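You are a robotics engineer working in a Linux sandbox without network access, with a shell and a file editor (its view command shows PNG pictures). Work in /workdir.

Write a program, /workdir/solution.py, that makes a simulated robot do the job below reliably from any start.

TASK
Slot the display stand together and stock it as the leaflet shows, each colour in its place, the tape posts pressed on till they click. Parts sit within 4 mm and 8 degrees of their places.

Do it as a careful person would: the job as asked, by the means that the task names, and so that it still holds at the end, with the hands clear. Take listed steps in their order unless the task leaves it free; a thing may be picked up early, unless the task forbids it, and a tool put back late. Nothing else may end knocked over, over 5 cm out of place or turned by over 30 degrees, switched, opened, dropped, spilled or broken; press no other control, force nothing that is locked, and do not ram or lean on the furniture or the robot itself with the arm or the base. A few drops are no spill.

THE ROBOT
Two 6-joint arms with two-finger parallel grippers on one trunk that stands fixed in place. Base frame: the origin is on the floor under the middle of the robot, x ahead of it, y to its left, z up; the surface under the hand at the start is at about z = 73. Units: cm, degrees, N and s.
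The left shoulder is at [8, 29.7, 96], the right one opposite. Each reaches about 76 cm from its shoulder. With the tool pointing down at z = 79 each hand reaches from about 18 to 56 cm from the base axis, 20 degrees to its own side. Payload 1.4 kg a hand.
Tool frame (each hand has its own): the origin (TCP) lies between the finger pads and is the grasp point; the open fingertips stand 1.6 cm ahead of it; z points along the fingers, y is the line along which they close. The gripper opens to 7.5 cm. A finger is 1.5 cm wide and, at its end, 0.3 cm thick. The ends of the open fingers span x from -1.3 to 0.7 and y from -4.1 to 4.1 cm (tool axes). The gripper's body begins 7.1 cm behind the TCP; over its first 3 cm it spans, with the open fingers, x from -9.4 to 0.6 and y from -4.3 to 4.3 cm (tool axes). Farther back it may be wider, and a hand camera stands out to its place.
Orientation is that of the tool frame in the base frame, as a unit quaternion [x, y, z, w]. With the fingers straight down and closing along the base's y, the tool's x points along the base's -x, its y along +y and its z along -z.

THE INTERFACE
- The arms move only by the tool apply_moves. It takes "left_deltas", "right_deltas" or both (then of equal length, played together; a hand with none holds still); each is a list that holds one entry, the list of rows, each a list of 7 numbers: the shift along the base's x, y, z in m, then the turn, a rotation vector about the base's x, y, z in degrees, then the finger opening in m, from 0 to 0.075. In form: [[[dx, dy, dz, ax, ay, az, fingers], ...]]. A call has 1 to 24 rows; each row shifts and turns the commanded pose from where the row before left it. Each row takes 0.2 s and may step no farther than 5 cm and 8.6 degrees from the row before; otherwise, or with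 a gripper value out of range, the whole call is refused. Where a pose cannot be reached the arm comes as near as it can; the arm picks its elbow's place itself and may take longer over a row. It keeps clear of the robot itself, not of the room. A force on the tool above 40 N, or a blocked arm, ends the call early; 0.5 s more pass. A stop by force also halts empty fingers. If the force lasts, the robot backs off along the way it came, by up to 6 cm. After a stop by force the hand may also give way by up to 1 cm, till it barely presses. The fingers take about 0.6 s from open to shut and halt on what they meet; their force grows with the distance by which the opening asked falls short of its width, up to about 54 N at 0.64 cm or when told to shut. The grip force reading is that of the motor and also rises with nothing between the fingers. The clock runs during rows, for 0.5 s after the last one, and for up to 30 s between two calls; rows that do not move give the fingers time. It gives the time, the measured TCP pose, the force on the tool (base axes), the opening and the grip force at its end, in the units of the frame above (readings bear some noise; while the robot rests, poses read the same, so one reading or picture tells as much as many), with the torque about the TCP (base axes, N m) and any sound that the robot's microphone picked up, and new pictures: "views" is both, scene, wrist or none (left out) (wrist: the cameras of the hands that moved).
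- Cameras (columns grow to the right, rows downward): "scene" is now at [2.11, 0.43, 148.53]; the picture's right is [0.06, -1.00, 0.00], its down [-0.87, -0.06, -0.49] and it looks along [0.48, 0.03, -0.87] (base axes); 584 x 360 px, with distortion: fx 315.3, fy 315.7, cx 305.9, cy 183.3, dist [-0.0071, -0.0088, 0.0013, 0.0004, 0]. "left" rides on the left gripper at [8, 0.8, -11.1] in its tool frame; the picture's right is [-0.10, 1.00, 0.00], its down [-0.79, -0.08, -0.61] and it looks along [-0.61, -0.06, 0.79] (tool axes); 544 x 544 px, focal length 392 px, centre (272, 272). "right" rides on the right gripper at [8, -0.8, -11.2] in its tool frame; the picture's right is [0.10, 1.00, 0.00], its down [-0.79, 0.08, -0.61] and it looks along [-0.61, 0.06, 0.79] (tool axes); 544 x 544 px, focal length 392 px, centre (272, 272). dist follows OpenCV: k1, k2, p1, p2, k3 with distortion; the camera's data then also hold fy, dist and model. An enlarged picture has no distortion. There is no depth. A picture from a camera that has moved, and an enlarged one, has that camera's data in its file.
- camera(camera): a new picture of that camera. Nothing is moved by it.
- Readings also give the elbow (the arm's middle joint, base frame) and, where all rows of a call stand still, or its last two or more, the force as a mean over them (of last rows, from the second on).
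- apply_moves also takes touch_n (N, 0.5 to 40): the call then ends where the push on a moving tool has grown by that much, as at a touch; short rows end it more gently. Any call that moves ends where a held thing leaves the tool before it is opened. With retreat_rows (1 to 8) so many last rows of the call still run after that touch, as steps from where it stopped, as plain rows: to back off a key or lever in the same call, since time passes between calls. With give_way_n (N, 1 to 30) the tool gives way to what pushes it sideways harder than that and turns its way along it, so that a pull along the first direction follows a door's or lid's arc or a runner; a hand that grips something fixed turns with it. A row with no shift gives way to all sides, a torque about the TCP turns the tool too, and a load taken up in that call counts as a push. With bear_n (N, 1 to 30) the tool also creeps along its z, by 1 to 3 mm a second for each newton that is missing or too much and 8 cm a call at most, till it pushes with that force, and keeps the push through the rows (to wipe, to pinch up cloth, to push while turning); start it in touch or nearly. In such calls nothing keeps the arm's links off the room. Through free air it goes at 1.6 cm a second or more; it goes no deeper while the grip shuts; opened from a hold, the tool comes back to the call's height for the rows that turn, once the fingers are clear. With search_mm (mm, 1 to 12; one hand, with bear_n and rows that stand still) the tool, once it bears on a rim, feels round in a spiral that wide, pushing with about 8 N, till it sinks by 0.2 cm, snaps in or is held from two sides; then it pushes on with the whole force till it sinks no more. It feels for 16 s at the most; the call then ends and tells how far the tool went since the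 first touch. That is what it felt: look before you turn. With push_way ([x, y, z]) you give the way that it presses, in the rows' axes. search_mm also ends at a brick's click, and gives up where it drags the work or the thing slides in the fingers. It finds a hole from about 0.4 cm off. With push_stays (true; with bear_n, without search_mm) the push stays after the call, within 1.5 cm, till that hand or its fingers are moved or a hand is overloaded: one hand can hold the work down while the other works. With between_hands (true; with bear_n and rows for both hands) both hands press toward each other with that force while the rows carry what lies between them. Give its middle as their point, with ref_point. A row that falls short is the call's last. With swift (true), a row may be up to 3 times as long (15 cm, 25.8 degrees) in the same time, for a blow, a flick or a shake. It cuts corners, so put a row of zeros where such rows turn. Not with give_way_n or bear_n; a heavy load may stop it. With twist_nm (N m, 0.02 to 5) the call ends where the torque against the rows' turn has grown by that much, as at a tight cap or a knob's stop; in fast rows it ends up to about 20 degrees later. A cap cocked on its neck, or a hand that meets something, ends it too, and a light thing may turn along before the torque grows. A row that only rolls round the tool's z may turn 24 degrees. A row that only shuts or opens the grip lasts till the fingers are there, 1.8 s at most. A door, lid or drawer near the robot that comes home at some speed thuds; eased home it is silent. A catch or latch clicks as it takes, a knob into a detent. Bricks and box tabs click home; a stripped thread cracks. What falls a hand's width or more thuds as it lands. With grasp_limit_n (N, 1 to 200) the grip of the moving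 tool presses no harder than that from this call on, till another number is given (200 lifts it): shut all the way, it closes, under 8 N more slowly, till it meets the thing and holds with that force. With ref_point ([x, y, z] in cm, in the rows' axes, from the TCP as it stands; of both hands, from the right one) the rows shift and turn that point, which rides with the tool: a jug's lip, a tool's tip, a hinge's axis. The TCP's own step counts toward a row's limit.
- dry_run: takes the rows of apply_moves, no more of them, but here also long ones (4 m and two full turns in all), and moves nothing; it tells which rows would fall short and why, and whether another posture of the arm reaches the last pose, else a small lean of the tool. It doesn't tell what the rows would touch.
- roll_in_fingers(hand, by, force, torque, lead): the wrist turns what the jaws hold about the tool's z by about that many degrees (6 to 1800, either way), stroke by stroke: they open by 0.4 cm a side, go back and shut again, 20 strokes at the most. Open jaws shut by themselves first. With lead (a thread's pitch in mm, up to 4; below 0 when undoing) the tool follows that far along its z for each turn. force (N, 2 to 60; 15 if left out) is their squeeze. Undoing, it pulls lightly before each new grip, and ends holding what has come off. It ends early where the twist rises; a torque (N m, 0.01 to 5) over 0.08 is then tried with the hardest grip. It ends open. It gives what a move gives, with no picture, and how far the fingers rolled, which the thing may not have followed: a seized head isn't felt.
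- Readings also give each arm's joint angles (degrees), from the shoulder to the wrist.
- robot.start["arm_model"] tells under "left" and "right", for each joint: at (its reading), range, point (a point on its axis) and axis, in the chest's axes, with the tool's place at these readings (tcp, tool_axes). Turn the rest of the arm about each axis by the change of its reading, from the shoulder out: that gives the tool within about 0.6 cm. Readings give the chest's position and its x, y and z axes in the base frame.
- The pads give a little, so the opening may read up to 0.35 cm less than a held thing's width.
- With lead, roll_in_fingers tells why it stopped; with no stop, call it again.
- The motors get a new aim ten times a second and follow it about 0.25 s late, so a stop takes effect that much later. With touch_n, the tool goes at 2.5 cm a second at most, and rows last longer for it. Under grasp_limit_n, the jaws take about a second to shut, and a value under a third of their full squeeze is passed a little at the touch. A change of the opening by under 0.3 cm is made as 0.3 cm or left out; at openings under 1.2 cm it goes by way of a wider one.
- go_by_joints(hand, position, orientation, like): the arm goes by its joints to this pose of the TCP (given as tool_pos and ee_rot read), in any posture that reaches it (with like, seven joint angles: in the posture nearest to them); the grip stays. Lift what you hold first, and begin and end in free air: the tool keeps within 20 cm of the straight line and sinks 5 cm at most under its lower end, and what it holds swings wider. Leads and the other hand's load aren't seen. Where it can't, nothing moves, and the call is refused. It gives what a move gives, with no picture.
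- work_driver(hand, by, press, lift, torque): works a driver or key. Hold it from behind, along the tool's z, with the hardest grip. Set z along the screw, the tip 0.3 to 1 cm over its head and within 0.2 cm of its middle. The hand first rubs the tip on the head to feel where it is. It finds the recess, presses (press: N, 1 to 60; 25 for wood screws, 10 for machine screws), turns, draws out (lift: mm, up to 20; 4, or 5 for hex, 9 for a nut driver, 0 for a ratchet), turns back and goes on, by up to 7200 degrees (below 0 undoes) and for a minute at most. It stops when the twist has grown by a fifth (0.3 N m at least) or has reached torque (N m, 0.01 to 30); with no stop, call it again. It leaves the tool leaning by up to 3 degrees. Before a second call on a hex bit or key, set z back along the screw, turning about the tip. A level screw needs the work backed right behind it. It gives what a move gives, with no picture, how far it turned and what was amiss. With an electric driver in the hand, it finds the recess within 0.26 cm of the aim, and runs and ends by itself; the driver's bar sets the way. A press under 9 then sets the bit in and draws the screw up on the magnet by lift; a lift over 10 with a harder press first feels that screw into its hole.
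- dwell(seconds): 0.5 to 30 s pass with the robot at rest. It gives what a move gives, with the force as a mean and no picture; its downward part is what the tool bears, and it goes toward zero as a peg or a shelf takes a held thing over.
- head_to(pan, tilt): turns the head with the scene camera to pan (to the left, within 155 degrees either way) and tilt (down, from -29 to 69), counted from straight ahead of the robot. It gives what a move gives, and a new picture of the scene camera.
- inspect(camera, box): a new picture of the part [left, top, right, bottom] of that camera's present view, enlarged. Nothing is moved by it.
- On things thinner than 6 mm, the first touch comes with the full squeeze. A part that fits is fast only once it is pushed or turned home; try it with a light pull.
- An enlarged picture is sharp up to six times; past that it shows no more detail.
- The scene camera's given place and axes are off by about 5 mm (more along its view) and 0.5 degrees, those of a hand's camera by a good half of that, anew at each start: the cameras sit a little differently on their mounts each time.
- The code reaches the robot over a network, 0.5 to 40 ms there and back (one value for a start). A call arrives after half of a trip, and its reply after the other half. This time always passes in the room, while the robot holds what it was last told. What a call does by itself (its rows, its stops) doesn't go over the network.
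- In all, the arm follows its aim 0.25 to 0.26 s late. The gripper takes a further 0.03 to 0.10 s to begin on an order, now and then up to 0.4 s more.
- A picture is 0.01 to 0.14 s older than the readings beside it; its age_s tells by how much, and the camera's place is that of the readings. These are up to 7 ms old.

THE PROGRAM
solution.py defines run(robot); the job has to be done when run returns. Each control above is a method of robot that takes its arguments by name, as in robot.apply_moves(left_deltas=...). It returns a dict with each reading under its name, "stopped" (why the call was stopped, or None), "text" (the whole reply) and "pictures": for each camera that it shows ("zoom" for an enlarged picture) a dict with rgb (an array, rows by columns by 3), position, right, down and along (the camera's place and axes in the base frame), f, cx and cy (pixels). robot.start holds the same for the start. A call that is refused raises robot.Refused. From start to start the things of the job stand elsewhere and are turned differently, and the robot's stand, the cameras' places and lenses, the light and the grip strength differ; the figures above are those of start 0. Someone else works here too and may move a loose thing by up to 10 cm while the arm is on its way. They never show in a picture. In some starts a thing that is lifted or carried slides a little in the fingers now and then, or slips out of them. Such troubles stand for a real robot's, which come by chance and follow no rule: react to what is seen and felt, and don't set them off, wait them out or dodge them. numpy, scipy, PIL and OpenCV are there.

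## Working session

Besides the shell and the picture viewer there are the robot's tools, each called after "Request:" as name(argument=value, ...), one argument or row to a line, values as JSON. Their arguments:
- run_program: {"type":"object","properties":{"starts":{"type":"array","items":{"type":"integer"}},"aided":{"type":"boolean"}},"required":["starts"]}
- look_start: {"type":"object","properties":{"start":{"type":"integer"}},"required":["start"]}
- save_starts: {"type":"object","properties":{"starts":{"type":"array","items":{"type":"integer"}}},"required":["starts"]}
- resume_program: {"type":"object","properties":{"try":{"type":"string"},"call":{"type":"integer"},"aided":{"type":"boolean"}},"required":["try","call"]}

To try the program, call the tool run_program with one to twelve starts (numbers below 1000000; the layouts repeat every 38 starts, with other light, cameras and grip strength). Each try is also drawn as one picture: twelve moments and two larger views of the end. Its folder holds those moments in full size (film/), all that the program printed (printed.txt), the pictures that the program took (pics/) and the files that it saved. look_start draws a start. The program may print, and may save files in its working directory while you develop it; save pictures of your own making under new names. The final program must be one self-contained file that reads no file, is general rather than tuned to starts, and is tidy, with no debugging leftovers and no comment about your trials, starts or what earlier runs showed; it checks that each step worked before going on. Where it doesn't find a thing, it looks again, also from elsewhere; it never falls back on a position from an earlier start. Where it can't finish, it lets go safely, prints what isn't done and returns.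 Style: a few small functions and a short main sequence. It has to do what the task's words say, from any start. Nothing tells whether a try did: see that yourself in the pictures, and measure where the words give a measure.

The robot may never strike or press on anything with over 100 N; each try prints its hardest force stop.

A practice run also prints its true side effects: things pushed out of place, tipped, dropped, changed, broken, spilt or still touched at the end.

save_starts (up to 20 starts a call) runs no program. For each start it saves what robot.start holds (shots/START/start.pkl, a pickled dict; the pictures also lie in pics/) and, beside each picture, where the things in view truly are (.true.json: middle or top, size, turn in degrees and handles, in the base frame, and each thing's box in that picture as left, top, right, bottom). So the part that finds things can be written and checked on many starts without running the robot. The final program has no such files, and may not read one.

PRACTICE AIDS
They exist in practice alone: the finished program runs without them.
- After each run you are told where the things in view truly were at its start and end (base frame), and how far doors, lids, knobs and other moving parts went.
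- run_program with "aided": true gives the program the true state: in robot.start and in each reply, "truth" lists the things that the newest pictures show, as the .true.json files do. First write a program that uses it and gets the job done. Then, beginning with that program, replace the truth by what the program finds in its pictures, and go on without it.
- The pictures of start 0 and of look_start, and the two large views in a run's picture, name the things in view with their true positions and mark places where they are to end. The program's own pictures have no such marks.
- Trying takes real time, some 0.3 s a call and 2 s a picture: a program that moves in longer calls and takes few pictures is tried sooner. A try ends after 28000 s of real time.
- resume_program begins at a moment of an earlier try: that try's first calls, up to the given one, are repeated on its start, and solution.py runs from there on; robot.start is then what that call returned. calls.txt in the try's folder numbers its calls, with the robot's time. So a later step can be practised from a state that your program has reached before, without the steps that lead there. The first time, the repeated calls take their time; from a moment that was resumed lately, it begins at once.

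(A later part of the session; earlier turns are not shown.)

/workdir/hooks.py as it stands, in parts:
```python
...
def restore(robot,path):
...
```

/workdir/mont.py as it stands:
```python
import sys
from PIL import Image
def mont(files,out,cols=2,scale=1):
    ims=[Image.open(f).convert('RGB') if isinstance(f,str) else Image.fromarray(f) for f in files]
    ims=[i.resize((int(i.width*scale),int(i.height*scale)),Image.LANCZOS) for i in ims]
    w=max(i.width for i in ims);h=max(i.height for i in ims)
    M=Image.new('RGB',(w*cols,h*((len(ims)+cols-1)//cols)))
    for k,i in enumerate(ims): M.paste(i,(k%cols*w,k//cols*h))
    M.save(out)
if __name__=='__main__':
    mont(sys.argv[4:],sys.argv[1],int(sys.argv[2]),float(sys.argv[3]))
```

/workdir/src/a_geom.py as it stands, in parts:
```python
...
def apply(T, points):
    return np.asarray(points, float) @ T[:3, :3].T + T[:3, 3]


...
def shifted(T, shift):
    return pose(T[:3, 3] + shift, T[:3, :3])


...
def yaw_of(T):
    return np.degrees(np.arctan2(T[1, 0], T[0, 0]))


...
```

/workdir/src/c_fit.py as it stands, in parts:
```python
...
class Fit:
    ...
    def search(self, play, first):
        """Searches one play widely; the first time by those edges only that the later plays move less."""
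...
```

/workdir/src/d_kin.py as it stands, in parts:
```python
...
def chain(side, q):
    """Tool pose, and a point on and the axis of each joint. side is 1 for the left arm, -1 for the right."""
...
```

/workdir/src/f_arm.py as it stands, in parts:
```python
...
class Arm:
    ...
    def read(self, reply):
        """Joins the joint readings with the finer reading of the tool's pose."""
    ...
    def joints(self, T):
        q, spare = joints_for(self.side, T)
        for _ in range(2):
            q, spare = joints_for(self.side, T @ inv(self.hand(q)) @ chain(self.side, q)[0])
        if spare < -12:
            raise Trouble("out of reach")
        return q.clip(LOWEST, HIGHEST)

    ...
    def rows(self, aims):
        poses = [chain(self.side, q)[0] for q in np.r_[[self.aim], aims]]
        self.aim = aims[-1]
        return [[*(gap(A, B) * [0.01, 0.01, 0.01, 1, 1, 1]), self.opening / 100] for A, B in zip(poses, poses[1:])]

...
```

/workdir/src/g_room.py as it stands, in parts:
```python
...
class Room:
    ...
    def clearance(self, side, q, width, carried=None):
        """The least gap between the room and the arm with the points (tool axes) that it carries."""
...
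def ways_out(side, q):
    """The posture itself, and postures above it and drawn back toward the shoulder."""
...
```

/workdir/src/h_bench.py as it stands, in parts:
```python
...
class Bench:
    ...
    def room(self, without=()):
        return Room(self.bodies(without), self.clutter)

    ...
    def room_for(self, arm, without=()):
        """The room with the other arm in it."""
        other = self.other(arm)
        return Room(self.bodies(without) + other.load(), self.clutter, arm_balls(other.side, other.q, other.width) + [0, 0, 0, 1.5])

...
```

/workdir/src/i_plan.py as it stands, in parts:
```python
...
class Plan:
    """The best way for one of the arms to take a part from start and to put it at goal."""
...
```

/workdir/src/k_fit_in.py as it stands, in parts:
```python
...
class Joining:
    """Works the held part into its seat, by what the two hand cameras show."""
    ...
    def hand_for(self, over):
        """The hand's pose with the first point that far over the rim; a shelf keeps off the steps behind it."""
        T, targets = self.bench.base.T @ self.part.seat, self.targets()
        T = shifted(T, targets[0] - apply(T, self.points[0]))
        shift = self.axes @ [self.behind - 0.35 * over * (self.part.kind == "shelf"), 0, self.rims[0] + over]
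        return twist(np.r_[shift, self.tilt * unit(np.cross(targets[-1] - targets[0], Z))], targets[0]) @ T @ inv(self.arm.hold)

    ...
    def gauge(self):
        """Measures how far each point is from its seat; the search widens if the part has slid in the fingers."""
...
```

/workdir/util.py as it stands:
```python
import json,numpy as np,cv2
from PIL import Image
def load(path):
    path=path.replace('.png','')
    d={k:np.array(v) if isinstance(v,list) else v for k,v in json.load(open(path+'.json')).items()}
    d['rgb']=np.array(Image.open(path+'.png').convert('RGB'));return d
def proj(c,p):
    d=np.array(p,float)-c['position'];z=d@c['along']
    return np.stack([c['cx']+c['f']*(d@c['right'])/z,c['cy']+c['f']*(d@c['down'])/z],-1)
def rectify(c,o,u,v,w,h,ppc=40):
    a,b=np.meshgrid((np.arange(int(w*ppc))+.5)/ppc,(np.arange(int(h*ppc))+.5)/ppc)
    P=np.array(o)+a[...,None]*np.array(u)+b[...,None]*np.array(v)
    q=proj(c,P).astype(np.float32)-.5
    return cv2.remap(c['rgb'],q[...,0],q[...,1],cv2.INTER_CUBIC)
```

```bash
cd /workdir; cat hooks.py sol_chain.py build.py fake.py st.py lg.sh ed.py; cat t30.py
```

```text
# development hooks: log + overlay pictures (never part of the final program)
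exec(compile(open('/workdir/dev.py').read(),'dev','exec'))
import os,traceback
os.makedirs('fit',exist_ok=True)
TEXT=open('text.txt','w');LOGF=open('log.txt','w');NFIT=[0];T0=time.time();CALLS=[0];SAVE=[True];LAST={}
def log(*a): print(f'[{CALLS[0]} {time.time()-T0:.0f}s]',*a,file=LOGF,flush=True)
class Spy:
    def __init__(s,r): s.r=r;s.start=r.start;s.Refused=r.Refused
    def __getattr__(s,n):
        def f(**k):
            CALLS[0]+=1;r=getattr(s.r,n)(**k);LAST['r']=r
            print(CALLS[0],n,{a:(np.array(b).round(4).tolist() if 'deltas' in a else b) for a,b in k.items()},'\n',r['text'],file=TEXT,flush=True)
            if r.get('truth'): LAST['truth']=r['truth']
            if r.get('stopped'): log('STOP',n,r['stopped'])
            for l in r['text'].split('\n'):
                if any(w in l for w in('sound','heard','click','thud')): log('SOUND',l)
            return r
        return f
_Fit=Fit
class Fit(_Fit):
    def __init__(s,views,bodies,plays,others=()):
        t=time.time();_Fit.__init__(s,views,bodies,plays,others);who=sys._getframe(1).f_code.co_name
        if who in('locate','lay_on'): who=sys._getframe(2).f_code.co_name
        if who in('find','refit_loose'): return
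        NFIT[0]+=1;LAST['fit']=NFIT[0],s
        log(f'  fit{NFIT[0]} {who} {time.time()-t:.1f}s m={s.match():.2f} m0={s.match(0):.2f} n={len(s.hits)}',*[p.doubt@p.state for p in plays])
        if SAVE[0] and views:
            ims=[draw(v,[(a,moved(T,p)) for a,T,p in bodies],others) for v,_,_ in views]
            if who=='gauge': ims=[np.pad(i,((0,544-len(i)),(0,0),(0,0))) for i in ims]
            elif len(ims)>2: ims=sorted(ims,key=lambda i:-(i==(0,255,255)).all(2).sum())[:2]
            Image.fromarray(np.hstack(ims)).save(f'fit/{NFIT[0]:03d}.jpg',quality=88)
        if who=='gauge' and os.path.exists('/workdir/KEEP'):
            j=sys._getframe(2).f_locals['self']
            pickle.dump(([{k:(x.clip(0,255).astype(np.uint8) if k=='rgb' else x) for k,x in v.__dict__.items() if k!='smooth'} for v,_,_ in views],j.part.name,moved(*bodies[0][1:]),{p.name:p.T for p in j.bench.placed()}),open(f'fit/{NFIT[0]:03d}.pkl','wb'))
def safe(f,*a,**k):
    try: return f(*a,**k)
    except Exception as e: return f'hook error {e!r}'
def traced(owner,name,show=lambda *a,**k:''):
    f=getattr(owner,name) if not isinstance(owner,dict) else owner[name]
    def g(*a,**k):
        log('>',name,*[getattr(x,'name','') for x in a if hasattr(x,'name')])
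        try: r=f(*a,**k)
        except Trouble as e: log('!',name,'Trouble',e);raise
        t=safe(show,r,*a,**k)
        if t!='': log('<',name,t)
        return r
    if isinstance(owner,dict): owner[name]=g
    else: setattr(owner,name,g)
traced(Arm,'find_fingertips',lambda r,a:(r,a.mount[:3,3]))
_route=route
def route(arm,goal,room):
    t=time.time();w,s=_route(arm,goal,room);log('  route',arm.name,[chain(arm.side,q)[0][:3,3].round(0).tolist() for q in w],f'short {s:.1f} {time.time()-t:.1f}s');return w,s
def showg(r,j):
    P=j.arm.hand()@j.arm.hold;return f"#{LAST['fit'][0]} m{LAST['fit'][1].match():.2f} {r.round(2).tolist()} rot {gap(j.bench.base.T@j.part.seat,P)[3:].round(1)} slid {gap(np.eye(4),j.arm.hold@inv(j.arm.meant))[[0,2,4]].round(1)} "+' '.join(f"{h.name}{gap(j.bench.base.T@h.seat,h.T)[[2,3,4]].round(1)}" for h in set(j.hosts) if h.kind!='base')
def quiet(owner,name,show):
    f=getattr(owner,name)
    def g(*a,**k):
        n=CALLS[0];r=f(*a,**k);log('<',name,CALLS[0]-n,safe(show,r,*a,**k));return r
    setattr(owner,name,g)
quiet(Joining,'gauge',showg)
quiet(Joining,'aim',lambda r,j,*a:(j.places()-j.targets()).round(2).tolist())
quiet(Joining,'bear_down',lambda r,j,e,f:f'F={f:.1f} '+str((j.places()-j.targets()).round(2).tolist()))
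for n in('fit_in','set_aside','draw_base','pinch_base','back_off','mount'): traced(globals(),n)
traced(globals(),'pick',lambda r,b,p,pl,*a:f'{pl.arm.name} worth {pl.worth:.2f} lean {np.degrees(np.arccos(-pl.grasp[2,2])):.0f} width {pl.arm.width}')
traced(globals(),'choose_track',lambda r,b:f'{r[0][:2,3]}->{r[-1][:2,3]} {yaw_of(r[-1]):.0f}')
_look_round=look_round
def look_round(b):
    old={p:p.T for p in b.kit};was=[p for p in b.kit if p.seated];t=time.time()
    try: _look_round(b)
    except Trouble as e: log('! look_round',e);raise
    safe(lambda:None);checkpoint(b);log('look',f'{time.time()-t:.0f}s',safe(changes,b,old,was))
def changes(b,old,was):
    ch=[f'{p.name} '+('found '+str(p.T[:3,3]) if old[p] is None else str(gap(old[p],p.T)[[0,1,5]].round(1))) for p in b.kit if p.T is not None and not b.holder(p) and (p is b.base or not p.seated) and (old[p] is None or np.linalg.norm(gap(old[p],p.T)[:2])>.25)]
    ch+=[f'OFF {p.name} {g.round(1)}' for p in b.parts('side','shelf') if p.seated for g in [gap(b.base.T@p.seat,p.T)] if abs(g*[1,.3,1,.04,.2,.2]).max()>.2];ch+=[f'LOST {p.name}' for p in b.kit if p.T is None]+[f'UNSEATED {p.name}' for p in was if not p.seated]+[f'stock {max([np.linalg.norm(gap(mates(b,p)[0][1].T@inv(mates(b,p)[0][1].seat)@p.seat,p.T)[:2]) for p in b.kit[9:] if p.seated],default=0):.2f}'];return ' '.join(ch)
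def checkpoint(b):
    st=dict(parts={p.name:(p.T,p.seated,p.cleared) for p in b.kit+[b.rack]},arms=[{k:(v.name if k=='held' and v else v) for k,v in a.__dict__.items() if k!='robot'} for a in b.arms],
            bench={k:v for k,v in b.__dict__.items() if k not in('robot','kit','base','header','rack','left','right','arms','eye')},eye=b.eye.__dict__)
    pickle.dump(st,open(f'ck{CALLS[0]}.pkl','wb'))
def restore(robot,path):
    st=pickle.load(open(path,'rb'));b=Bench.__new__(Bench);b.robot=robot;b.kit=make_kit();b.base,b.header=b.kit[0],b.kit[-1]
    b.rack=Part("rack", block_shape((105, 120, 112), 9, 7.5, 0, 3), 180);b.__dict__.update(st['bench']);b.eye=View.__new__(View);b.eye.__dict__.update(st['eye'])
    for p in b.kit+[b.rack]: p.T,p.seated,p.cleared=(*st['parts'][p.name],False)[:3]
    b.arms=[]
    for d in st['arms']:
        a=Arm.__new__(Arm);a.__dict__.update(d);a.robot=robot;a.clicked=False;a.meant=d.get('meant',a.hold);a.held={p.name:p for p in b.kit}.get(a.held);b.arms.append(a)
    b.left,b.right=b.arms;CALLS[0]=int(path.split('ck')[-1][:-4]);return b
exec(compile(open('/workdir/hooks.py').read(),'hooks','exec'))
_run=run
def run(robot):
    try: run2(robot)
    except Exception as e:
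        log('! mount CRASH',repr(e));print(traceback.format_exc());raise SystemExit(repr(e)) from None
def run2(robot):
    if not os.path.exists('/workdir/RESUME'): return _run(Spy(robot))
    b=restore(Spy(robot),open('/workdir/RESUME').read().strip())
    if not b.kit[1].seated: make_room(b)
    n=int(open('/workdir/STOP').read()) if os.path.exists('/workdir/STOP') else 99
    for part in b.kit[1:n+1]:
        if not part.seated: persist(b,mount,part)
import glob
def source(): return '\n\n'.join(open(f).read() for f in sorted(glob.glob('/workdir/src/*.py')))
if __name__=='__main__': open('/workdir/solution.py','w').write(source())
exec(open('dev.py').read())
class FakeArm:
    def __init__(s,side): s.side=side;s.held=None;s.name='left' if side>0 else 'right'
def fake(s,run='014'):
    b=Bench.__new__(Bench);b.kit=make_kit();b.base,b.header=b.kit[0],b.kit[-1]
    b.rack=Part("rack", block_shape((105, 120, 112), 9, 7.5, 0, 3), 180);b.arms=[FakeArm(1),FakeArm(-1)]
    pic=load(f'runs/{run}_start{s}/pics/003_scene.png');b.gain=mat_gain(from_above([View(pic)],TABLE));b.eye=View(pic,b.gain)
    vs=[View(load(f),b.gain) for f in sorted(glob.glob(f'runs/{run}_start{s}/pics/*zoom.png'))[:6 if run!='014' else 99]]
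    b.whole_table=lambda:vs;b.ok=b.survey();del b.whole_table;b.vs=vs
    return b
def lean(p): return round(np.degrees(np.arccos(-p.grasp[2,2])))
def topmap(b,S=None,moves=(),z=TABLE):
    im=from_above(b.vs,z).clip(0,255).astype(np.uint8)[::-1,::-1];im=cv2.resize(im,None,fx=1.35,fy=1.35)
    px=lambda p:tuple(int(v) for v in ((np.array(GRID.shape[:2])-1-(np.array(p)[:2]-GRID[0,0])/CELL)*1.35)[::-1])
    im[cv2.resize(b.clutter[0][0][::-1,::-1],im.shape[1::-1])<.1]//=2
    for p in b.placed():
        if p.kind in SMALL: cv2.circle(im,px(p.T[:3,3]),int(p.high[0]*5.4),(255,255,255),1)
        else: cv2.polylines(im,[np.array([px(q) for q in apply(p.T,corners(p.low,p.high)[[0,2,6,4]])])],True,(255,255,255),1)
    if S is not None: cv2.polylines(im,[np.array([px(q) for q in apply(S,corners(b.base.low,b.base.high)[[0,2,6,4]])])],True,(255,0,0),1)
    for a,c in moves: cv2.arrowedLine(im,px(a),px(c),(255,255,0),1,tipLength=.1)
    for x in range(20,90,10): cv2.putText(im,str(x),px((x,52)),0,.35,(255,255,255))
    for y in range(-60,51,10): cv2.putText(im,str(y),px((13,y)),0,.35,(255,255,255))
    return im
import sys,re,glob
# per-run digest: for each mount the calls, dips(aims/2), bear_downs; troubles
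for d in sorted(glob.glob(f'/workdir/runs/{sys.argv[1]}_start*')):
    L=open(d+'/log.txt').read().split('\n');out=[];cur=None;na=0
    for l in L:
        m=re.match(r'\[(\d+) (\d+)s\] (.*)',l)
        if not m: continue
        c,t,x=int(m[1]),m[2],m[3]
        if x.startswith('> mount'):
            n=''.join(w[:2] for w in x.split()[2:]);cur=[n,c,0,0];out.append(cur)
        elif x.startswith('> set_aside'): na+=1
        elif x.startswith('> draw_base'): out.append(f'aside{na} draw@{c}')
        elif x.startswith('< aim') and cur: cur[2]+=.5
        elif x.startswith('< bear') and cur: cur[3]+=1
        elif x.startswith(('STOP','! mount','! set','! draw','! look','! rescue')) or 'thud' in x: out.append(f'\n   {c} '+re.sub(r'Trouble |; the commanded.*|apply_moves ','',x)[:110]+'\n  ')
        elif x.startswith('look') and ('OFF' in x or 'found' in x or 'LOST' in x or 'UNSEA' in x or re.search(r'\[ ?-?[1-9]',x)): out.append(f'\n   {c} '+re.sub(r'\s+',' ',x)[:200]+'\n  ')
    print(d.split('_')[-1],f'{c} calls {t}s:',' '.join(o if isinstance(o,str) else (f'{o[0]}@{o[1]}:{o[2]:.0f}/{o[3]}' if o[2]>1 or o[3]>3 else o[0][:4]) for o in out).replace('\n   \n','\n'))
#!/bin/bash
# usage: lg.sh rundir [from-pattern]
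sed -n "/${2:-PLAN}/,\$p" $1/log.txt | grep -v -E '  fit[0-9]|route' | sed -E 's/^\[([0-9]+) [0-9]+s\]/\1/' | tr -s ' ' | cut -c1-${3:-170}
def sub(f,*pairs):
    f='/workdir/'+f;s=open(f).read()
    for a,b in zip(pairs[::2],pairs[1::2]):
        assert a in s,(f,a[:70])
        s=s.replace(a,b)
    open(f,'w').write(s)
def between(f,a,b,new):
    f='/workdir/'+f;s=open(f).read();i=s.index(a);j=s.index(b,i+1) if b else len(s);open(f,'w').write(s[:i]+new+s[j:])
exec(open('fake.py').read())
import sys
LIM=int(sys.argv[1])
src=open('src/i_plan.py').read().replace('range(10, 70, 5)):','range(10, LIM+5 if part.kind=="side" else 70, 5)):')
exec(src)
for s in map(int,sys.argv[2:]):
    b=fake(s);t=time.time()
    tr=choose_track(b);S=tr[-1]
    print(s,'base',b.base.T[:2,3].round(0),'->',S[:2,3],round(yaw_of(S)),f'{time.time()-t:.0f}s',' '.join(f'{p.name[:2]}{p.kind[:2]}:{pl.worth:.2f}{pl.arm.name[0]}{lean(pl)}' for p in b.kit[1:6]+[b.header] for pl in [plan_ahead(b,p,p.T,S)]).replace(':0.',':.'),flush=True)
```

```bash
cd /workdir; cat dev.py | head -40; ls runs | tail -15; ls runs/043_start10; ./lg.sh runs/043_start10 "mount yellow" | head -30; grep -n route runs/043_start10/log.txt | tail -12
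```

```text
import json,glob,pickle,time,sys
from PIL import Image
for f in sorted(glob.glob('/workdir/src/*.py')): exec(compile(open(f).read(),f,'exec'))
np.set_printoptions(precision=2,suppress=True,linewidth=190)
sys.path.insert(0,'/workdir')
from util import load
from mont import mont
def draw(view,bodies,others=(),scale=1):
    im=cv2.resize(view.rgb.clip(0,255).astype(np.uint8),None,fx=scale,fy=scale,interpolation=cv2.INTER_CUBIC)
    rows=visible_edges(view,bodies,others)
    if len(rows):
        w,o=edge_search(view,rows,3)
        ok=(w*(abs(o)<1.3)).max(1)>.25
        for p,k in zip((view.pixels(rows[:,:3])+.5)*scale-.5,ok):
            cv2.circle(im,tuple(np.rint(p*8).astype(int)),8,(0,255,255) if k else (255,0,0),-1,cv2.LINE_AA,3)
    cs,_=cv2.findContours(cv2.resize(view.free,None,fx=scale,fy=scale),cv2.RETR_LIST,cv2.CHAIN_APPROX_SIMPLE)
    cv2.drawContours(im,cs,-1,(0,0,255),1)
    return im
def rect(view,o,u,v,w,h,ppc=40,grid=True):
    a,b=np.meshgrid(np.arange(int(w*ppc))/ppc,np.arange(int(h*ppc))/ppc)
    im=view.sample(view.rgb,view.pixels(np.array(o)+a[...,None]*np.array(u)+b[...,None]*np.array(v))).clip(0,255).astype(np.uint8)
    if grid:
        for i in range(0,im.shape[1],ppc): im[::6,i]=255 if i//ppc%5==0 else 0
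        for i in range(0,im.shape[0],ppc): im[i,::6]=255 if i//ppc%5==0 else 0
    return im
def mkview(d):
    v=View.__new__(View);v.__dict__.update(d);v.rgb=v.rgb.astype(np.float32);v.smooth=cv2.GaussianBlur(v.rgb,(0,0),.8);return v
def refine(make,p0,sets,sd=.15,others=None):
    """parametric shape fit: sets = [(views,T)]"""
    names=list(p0);p=np.array([p0[k] for k in names],float);p00=p.copy();Ts=[T for _,T in sets];n=len(p)
    for it in range(8):
        sh=make(**dict(zip(names,p)));A=[];B=[];W=[]
        ds=[make(**dict(zip(names,p+1e-4*np.eye(n)[k]))) for k in range(n)]
        for i,((vs,_),T) in enumerate(zip(sets,Ts)):
            for v in vs:
                eye=apply(inv(T),v.T[:3,3]);r0=sh.seen_from(eye)
                rows=visible_edges(v,[(sh,T)],others[i] if others else ())
                if len(rows)<3: continue
                idx=np.linalg.norm(apply(inv(T),rows[:,:3])[:,None]-r0[:,:3],axis=2).argmin(1)
                reach=int(v.f/392*(4,3,2,2,1.5,1,1,1)[it])+2
041_start13
041_start4
041_start6
041_start7
041_start9
042_start4
042_start7
043_start10
043_start11
043_start12
043_start13
043_start15
043_start16
043_start6
043_start9
calls.txt
ck100.pkl
ck121.pkl
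ck146.pkl
ck166.pkl
ck189.pkl
ck213.pkl
ck266.pkl
ck319.pkl
ck35.pkl
ck362.pkl
ck425.pkl
ck439.pkl
ck467.pkl
ck493.pkl
ck518.pkl
ck545.pkl
ck58.pkl
ck77.pkl
film
film.png
fit
log.txt
pics
printed.txt
solution.py
text.txt
425 > mount yellow shelf
425 > pick yellow shelf
434 < pick right worth 0.98 lean 45 width 4.9
434 > fit_in right
434 ! fit_in Trouble no free way
434 ! mount Trouble no free way
434 > back_off
439 look 7s stock 0.00
439 > mount yellow shelf
450 > pick yellow shelf
461 < pick right worth 0.98 lean 45 width 4.9
461 > fit_in right
461 ! fit_in Trouble no free way
461 ! mount Trouble no free way
461 > back_off
467 look 6s stock 0.00
467 > mount yellow shelf
476 > pick yellow shelf
488 < pick right worth 0.98 lean 45 width 4.9
488 > fit_in right
488 ! fit_in Trouble no free way
488 ! mount Trouble no free way
488 > back_off
493 look 6s stock 0.00
493 > mount yellow shelf
502 > pick yellow shelf
513 < pick right worth 0.98 lean 45 width 4.9
513 > fit_in right
513 ! fit_in Trouble no free way
513 ! mount Trouble no free way
265:[488 633s]   route right [[46.0, -18.0, 94.0], [43.0, -2.0, 103.0], [49.0, 2.0, 89.0]] short 2.5 1.9s
269:[489 635s]   route right [[46.0, -18.0, 86.0], [18.0, -53.0, 98.0]] short -0.1 0.2s
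273:[493 641s]   route right [[54.0, -15.0, 82.0], [61.0, -13.0, 79.0]] short 0.3 0.3s
277:[502 651s]   route right [[61.0, -13.0, 78.0]] short -0.1 0.0s
282:[513 659s]   route right [[46.0, -18.0, 94.0], [43.0, -2.0, 103.0], [49.0, 2.0, 89.0]] short 2.7 2.1s
286:[514 662s]   route right [[46.0, -18.0, 92.0], [18.0, -53.0, 98.0]] short -0.1 0.2s
290:[518 668s]   route right [[54.0, -16.0, 82.0], [61.0, -13.0, 79.0]] short 0.0 0.2s
294:[527 677s]   route right [[61.0, -14.0, 78.0]] short -0.1 0.0s
299:[539 686s]   route right [[47.0, -18.0, 88.0], [49.0, 2.0, 90.0]] short 2.8 2.4s
303:[540 692s]   route right [[54.0, -16.0, 86.0], [18.0, -53.0, 98.0]] short 0.0 0.4s
306:[545 698s]   route right [[54.0, -16.0, 82.0], [61.0, -14.0, 79.0]] short 0.0 0.2s
309:[557 710s]   route right [[18.0, -53.0, 98.0]] short -0.1 0.1s
```

```bash
cd /workdir; cp -r src bak/src_044pre 2>/dev/null; cat > /tmp/t.py <<'E'
import os;os.chdir('/tmp')
exec(open('/workdir/hooks.py').read())
b=restore(None,'/workdir/runs/043_start10/ck425.pkl')
part=b.kit[5];room=b.room([part]);plan=Plan(b.arms,part,part.T,b.base.T@part.seat,room,room);arm=plan.arm
print(b.base.T[:3,3],yaw_of(b.base.T),part.T[:3,3],yaw_of(part.T))
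arm.q=arm.joints(shifted(part.T@plan.turn_start@plan.grasp,5*Z));arm.held=part;arm.meant=arm.hold=inv(plan.turn_goal@plan.grasp);arm.width=4.9
j=Joining(b,arm);goal=arm.joints(j.hand_for(2));room=b.room_for(arm)
print(arm.q,goal)
carried = apply(arm.hold, arm.held.shape.rows[::3, 0])
for nm,q0 in(('start',arm.q),('goal',goal)):
  for q in ways_out(arm.side,q0): print(nm,chain(arm.side,q)[0][:3,3],q,round(room.clearance(arm.side,q,4.9,carried),2),round(room.clearance(arm.side,q,4.9),2))
t=time.time()
for _ in range(200): room.clearance(arm.side,q,4.9,carried)
print((time.time()-t)/200,len(carried))
E
python3 /tmp/t.py
```

```text
[43.8   2.53 73.  ] 1.0322471593646647 [ 59.51 -14.22  73.  ] -0.4477489783552042
[ 19.11  50.09  84.98   3.31 101.63  18.26] [ 27.08  48.26  62.22  46.7   47.67 -50.84]
start [ 60.13 -13.36  79.14] [ 19.11  50.09  84.98   3.31 101.63  18.26] 0.0 1.5
start [ 60.13 -13.36  83.14] [ 19.11  45.75  82.85   9.78 101.63  18.26] 0.0 2.44
start [ 60.13 -13.36  87.14] [ 19.11  42.33  79.18  16.87 101.63  18.26] 0.0 2.53
start [ 60.13 -13.36  92.14] [ 19.11  39.59  72.19  26.6  101.63  18.26] 0.0 4.37
start [ 53.44 -15.42  82.14] [ 19.45  33.67 106.98  -2.21 101.85  18.52] 3.43 3.43
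start [ 53.44 -15.42  87.14] [ 19.45  27.91 102.96   7.56 101.85  18.52] 3.44 3.44
start [ 53.44 -15.42  93.14] [ 19.45  23.24  95.27  19.92 101.85  18.52] 4.78 4.78
start [ 45.8  -17.77  82.14] [ 20.01  20.16 128.94 -10.58 102.23  18.95] 5.11 5.4
start [ 45.8  -17.77  88.14] [ 20.01  11.43 123.44   3.64 102.23  18.95] 7.77 7.82
start [ 45.8  -17.77  94.14] [ 20.01   5.91 114.95  17.66 102.23  18.95] 8.26 8.82
goal [48.99  1.72 89.28] [ 27.08  48.26  62.22  46.7   47.67 -50.84] 0.07 1.84
goal [48.99  1.72 93.28] [ 27.08  47.75  54.02  55.4   47.67 -50.84] 0.07 3.95
goal [48.99  1.72 97.28] [ 27.08  49.74  41.27  66.16  47.67 -50.84] 1.82 6.12
goal [43.36 -2.43 92.28] [ 25.55  30.28  85.16  43.03  47.1  -52.76] 3.42 3.42
goal [43.36 -2.43 97.28] [ 25.55  28.98  75.69  53.8   47.1  -52.76] 5.84 6.82
goal [ 43.36  -2.43 103.28] [ 25.55  30.8   59.18  68.5   47.1  -52.76] 9.8 10.94
goal [36.92 -7.18 92.28] [ 23.08  14.18 107.61  38.88  46.23 -55.95] 8.65 8.75
goal [36.92 -7.18 98.28] [ 23.08  11.62  96.85  52.2   46.23 -55.95] 12.23 12.23
goal [ 36.92  -7.18 104.28] [ 23.08  12.13  82.56  65.98  46.23 -55.95] 15.0 15.0
0.0011967337131500244 114
```

```bash
cd /workdir; grep -l "left the tool" runs/*/text.txt; for d in runs/03[6-9]_* runs/04[0-3]_*; do echo -n "$d: "; python3 - $d <<'E'
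import sys,re
cur=None;seen=set();out=[]
try: L=open(sys.argv[1]+'/log.txt').read().split('\n')
except: L=[]
for l in L:
    m=re.search(r'> mount (.*)',l)
    if m: cur=m[1];first=True
    m=re.search(r'< gauge.*slid \[(.*?)\]',l)
    if m and first:
        first=False;v=[float(x) for x in m[1].split()]
        if max(abs(v[0]),abs(v[1]))>.5 or abs(v[2])>3: out.append(f'{cur} {v}')
print(out)
E
done
```

```text
runs/043_start12/text.txt
runs/043_start6/text.txt
runs/036_start22: []
runs/037_start3: []
runs/038_start14: []
runs/038_start29: []
runs/038_start3: []
runs/038_start5: []
runs/039_start14: []
runs/039_start21: []
runs/039_start3: []
runs/039_start32: []
runs/040_start32: []
runs/041_start10: []
runs/041_start11: []
runs/041_start12: []
runs/041_start13: []
runs/041_start4: []
runs/041_start6: []
runs/041_start7: []
runs/041_start9: []
runs/042_start4: []
runs/042_start7: []
runs/043_start10: []
runs/043_start11: ['right side [0.1, 0.1, 3.9]', 'gold jar [0.8, 0.2, 0.9]', 'header [-0.2, -0.2, 8.0]']
runs/043_start12: ['right post [0.4, 0.3, 4.0]']
runs/043_start13: ['right side [0.2, 0.8, 6.4]']
runs/043_start15: ['left side [0.1, 0.5, 6.6]', 'white shelf [0.2, 0.6, -14.1]']
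runs/043_start16: []
runs/043_start6: []
runs/043_start9: []
```

```bash
cd /workdir; ./lg.sh runs/043_start15 "mount white" 230 | head -50; grep -n "blue jar" runs/043_start9/log.txt | head; sed -n '/mount blue jar/,$p' runs/043_start9/log.txt | grep -E "fit[0-9]|gauge" | head -12 | cut -c1-60
```

```text
258 > mount white shelf
258 > pick white shelf
268 < pick right worth 1.12 lean 10 width 4.91
268 > fit_in right
275 < gauge 3 #48 m0.88 [[-1.03, -0.46, 2.4], [-1.0, -0.66, 2.71]] rot [ 1. 0.2 -0.1] slid [0.1 0.1 0.1] right side[0.1 0.1 0.1] left side[ 0.1 -3. 0.3]
278 < aim 2 [[-0.01, 0.33, 1.38], [-0.19, 0.13, 1.77]]
281 < gauge 3 #49 m0.90 [[-0.26, 0.42, 1.41], [-0.48, 0.21, 1.69]] rot [1. 0.1 0.8] slid [0.1 0.1 0.1] right side[0. 0.2 0.3] left side[ 0.1 -3.1 0.2]
282 < aim 1 [[0.08, 0.24, 1.63], [0.03, 0.03, 1.97]]
286 < gauge 3 #50 m0.90 [[-0.12, -0.02, 0.93], [-0.16, -0.22, 1.0]] rot [0.2 0.4 0.1] slid [0.1 0.1 0.1] right side[0. 0.1 0.1] left side[ 0. -3.2 0.2]
287 < bear_down 1 F=0.0 [[-0.11, 0.0, 0.71], [-0.17, -0.2, 0.81]]
290 < gauge 3 #51 m0.90 [[-0.12, 0.0, 0.63], [-0.13, -0.22, 0.99]] rot [1.3 0.6 0.2] slid [ 0.1 0.1 -0.7] right side[0. 0.4 0.3] left side[ 0.1 -3.1 0.3]
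291 < bear_down 1 F=0.0 [[-0.15, -0.07, 0.31], [-0.17, -0.29, 0.68]]
294 < gauge 3 #52 m0.89 [[-0.07, 0.02, 0.01], [-0.14, -0.21, 0.98]] rot [3. 0.4 0.2] slid [ 0.1 0.2 -2.4] right side[0. 0.3 0.2] left side[ 0.1 -3. 0.2]
295 < bear_down 1 F=0.0 [[-0.13, 0.02, 0.07], [-0.22, -0.2, 0.87]]
298 < gauge 3 #53 m0.90 [[-0.04, 0.01, -0.0], [-0.1, -0.22, 0.96]] rot [2.9 0.6 0.1] slid [ 0.1 0.2 -2.6] right side[0.1 0.6 0.3] left side[ 0.1 -2.6 0.4]
300 < bear_down 2 F=1.4 [[0.01, 0.08, 0.14], [0.02, -0.14, 0.91]]
303 < gauge 3 #54 m0.90 [[-0.01, 0.04, 0.01], [0.07, -0.2, 0.96]] rot [ 2.9 0.6 -0.1] slid [ 0.1 0.2 -3.3] right side[0.1 1.3 0.2] left side[ 0.1 -1.9 0.3]
305 < bear_down 2 F=2.0 [[-0.01, -0.11, 0.17], [-0.04, -0.33, 0.79]]
308 < gauge 3 #55 m0.90 [[-0.04, 0.02, 0.02], [-0.11, -0.18, 0.97]] rot [2.9 0.5 0.4] slid [ 0.1 0.2 -4.3] right side[0. 1.6 0.1] left side[ 0. -1.4 0.2]
310 < bear_down 2 F=2.6 [[0.02, -0.11, 0.19], [0.16, -0.29, 0.8]]
313 < gauge 3 #56 m0.89 [[-0.04, 0.03, 0.01], [0.2, -0.18, 0.94]] rot [ 3. 0.1 -0.4] slid [ 0.2 0.2 -5.3] right side[0. 3.2 0.2] left side[ 0.1 -0.2 0.3]
316 < aim 2 [[0.01, 0.16, 1.48], [0.05, -0.04, 1.81]]
319 < gauge 3 #57 m0.88 [[-0.1, 0.18, 1.46], [-0.16, 0.02, 1.75]] rot [1. 0. 0.2] slid [ 0.2 0.2 -5.3] right side[0. 3.4 0.2] left side[0.1 0.1 0.1]
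320 < aim 1 [[0.02, 0.11, 1.36], [-0.01, -0.05, 1.75]]
324 < gauge 3 #58 m0.88 [[-0.1, -0.09, 0.86], [-0.15, -0.25, 0.99]] rot [0.5 1. 0.1] slid [ 0.2 0.2 -5.1] right side[0. 3.3 0.2] left side[0.1 0.1 0.3]
325 < bear_down 1 F=0.0 [[-0.13, -0.06, 0.64], [-0.19, -0.22, 0.76]]
328 < gauge 3 #59 m0.89 [[-0.11, -0.06, 0.49], [-0.17, -0.24, 1.0]] rot [1.6 0.9 0.2] slid [ 0.2 0.2 -6.3] right side[0. 3.5 0.3] left side[0.1 0. 0.3]
329 < bear_down 1 F=0.0 [[-0.11, -0.1, 0.3], [-0.15, -0.28, 0.79]]
332 < gauge 3 #60 m0.88 [[-0.09, -0.03, 0.01], [-0.17, -0.24, 1.0]] rot [3. 1. 0.3] slid [ 0.2 0.2 -7.6] right side[0.1 3.5 0.4] left side[ 0. -0. 0.3]
333 < bear_down 1 F=0.0 [[-0.17, -0.06, 0.12], [-0.27, -0.26, 0.89]]
336 < gauge 3 #61 m0.87 [[-0.1, -0.03, 0.03], [-0.14, -0.24, 1.0]] rot [2.9 1.3 0.2] slid [ 0.2 0.2 -8.1] right side[0.1 3.6 0.4] left side[0. 0. 0.3]
338 < bear_down 2 F=1.4 [[-0.13, -0.02, 0.14], [-0.06, -0.22, 0.89]]
341 < gauge 3 #62 m0.87 [[-0.07, -0.03, 0.03], [0.07, -0.24, 0.96]] rot [ 2.9 1.3 -0.2] slid [ 0.2 0.2 -8.6] right side[0. 3.6 0.5] left side[ 0.1 -0.1 0.3]
343 < bear_down 2 F=2.0 [[-0.0, -0.1, 0.19], [-0.0, -0.3, 0.83]]
346 < gauge 3 #63 m0.87 [[-0.08, -0.02, 0.05], [-0.12, -0.28, 0.99]] rot [2.9 1.3 0.3] slid [ 0.2 0.2 -9.5] right side[0. 3.8 0.5] left side[ 0.1 -0.5 0.1]
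348 < bear_down 2 F=2.6 [[-0.01, 0.12, 0.24], [0.19, -0.12, 0.83]]
351 < gauge 3 #64 m0.86 [[-0.03, -0.01, 0.03], [0.17, -0.25, 0.99]] rot [ 2.9 1. -0.5] slid [ 0.2 0.3 -10.7] right side[0. 3.7 0.5] left side[ 0.1 -0.5 0.2]
354 < aim 2 [[0.19, 0.32, 1.5], [0.16, 0.1, 2.01]]
357 < gauge 3 #65 m0.83 [[-0.01, 0.38, 1.51], [-0.09, 0.18, 1.85]] rot [1.3 0.1 0.4] slid [ 0.2 0.2 -10.7] right side[-0. 3.6 0.6] left side[0.1 0.1 0.2]
362 < aim 5 [[0.02, 0.18, 1.44], [0.15, -0.02, 1.76]]
366 < gauge 3 #66 m0.85 [[-0.11, 0.01, 0.72], [0.02, -0.18, 0.98]] rot [ 1. 0.7 -0.2] slid [ 0.2 0.3 -11.1] right side[0. 3.4 0.3] left side[0.1 0.1 0.1]
367 < bear_down 1 F=0.0 [[-0.15, 0.01, 0.36], [-0.06, -0.18, 0.58]]
370 < gauge 3 #67 m0.86 [[-0.09, 0.04, 0.08], [0.03, -0.17, 0.95]] rot [ 2.9 0.7 -0.3] slid [ 0.3 0.3 -13. ] right side[0. 3.5 0.1] left side[ 0. -0.1 0.7]
371 < bear_down 1 F=0.0 [[-0.2, 0.01, 0.06], [-0.11, -0.2, 0.89]]
374 < gauge 3 #68 m0.87 [[-0.09, 0.03, 0.08], [0.03, -0.18, 0.95]] rot [ 3. 0.6 -0.3] slid [ 0.3 0.3 -13. ] right side[-0. 3.5 0.1] left side[ 0. -0.1 0.7]
376 < bear_down 2 F=1.4 [[-0.11, 0.02, 0.2], [-0.02, -0.19, 0.89]]
379 < gauge 3 #69 m0.86 [[-0.1, 0.01, 0.08], [0.02, -0.21, 0.96]] rot [ 2.9 0.8 -0.2] slid [ 0.3 0.3 -13.3] right side[-0. 3.6 0.3] left side[ 0. -0.1 0.5]
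381 < bear_down 2 F=2.0 [[0.08, 0.07, 0.21], [0.17, -0.15, 0.88]]
384 < gauge 3 #70 m0.86 [[-0.03, 0.02, 0.11], [0.05, -0.26, 0.96]] rot [ 3. 0.7 -0.2] slid [ 0.3 0.3 -14.3] right side[-0. 3.9 0.3] left side[0.1 0.1 0.2]
386 < bear_down 2 F=2.6 [[-0.08, -0.13, 0.26], [-0.05, -0.41, 0.77]]
83:[152 278s] > set_aside blue jar
84:[152 283s] > pick blue jar
482:[920 1172s] > mount blue jar
483:[920 1173s] > pick blue jar
516:[946 1217s] ! fit_in Trouble can't see the blue jar over the stand
517:[946 1217s] ! mount Trouble can't see the blue jar over the stand
523:[954 1233s] > mount blue jar
549:[971 1268s] ! fit_in Trouble can't see the blue jar over the stand
550:[971 1268s] ! mount Trouble can't see the blue jar over the stand
556:[979 1282s] > mount blue jar
[922 1175s]   fit150 sight 0.1s m=0.90 m0=0.00 n=127 [-0.03 
[922 1175s]   fit151 look_at 0.0s m=0.89 m0=0.89 n=127 [-0. 
[933 1188s]   fit152 gauge 0.7s m=0.88 m0=0.62 n=1117 [-0.24
[933 1188s] < gauge 2 #152 m0.88 [[-0.29, -0.45, 2.15]] rot 
[938 1193s]   fit153 gauge 0.6s m=0.86 m0=0.53 n=1053 [-0.19
[938 1194s]   fit154 gauge 0.7s m=0.85 m0=0.50 n=1050 [-0.28
[938 1195s]   fit155 gauge 0.9s m=0.85 m0=0.52 n=1059 [-0.24
[938 1195s]   fit156 gauge 0.8s m=0.85 m0=0.50 n=1048 [-0.3 
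[938 1196s]   fit157 gauge 0.7s m=0.81 m0=0.21 n=1039 [-0.24
[938 1197s]   fit158 gauge 1.1s m=0.83 m0=0.15 n=1014 [-0.27
[938 1197s] < gauge 2 #158 m0.83 [[0.22, 0.1, 1.04]] rot [-0
[943 1204s]   fit159 gauge 0.7s m=0.88 m0=0.45 n=992 [-0.16 
```

```bash
cd /workdir; python3 - <<'E'
from PIL import Image
im=Image.open('runs/043_start9/fit/152.jpg');print(im.size);im.save('/tmp/a.png')
E
```

```text
(1088, 544)
```

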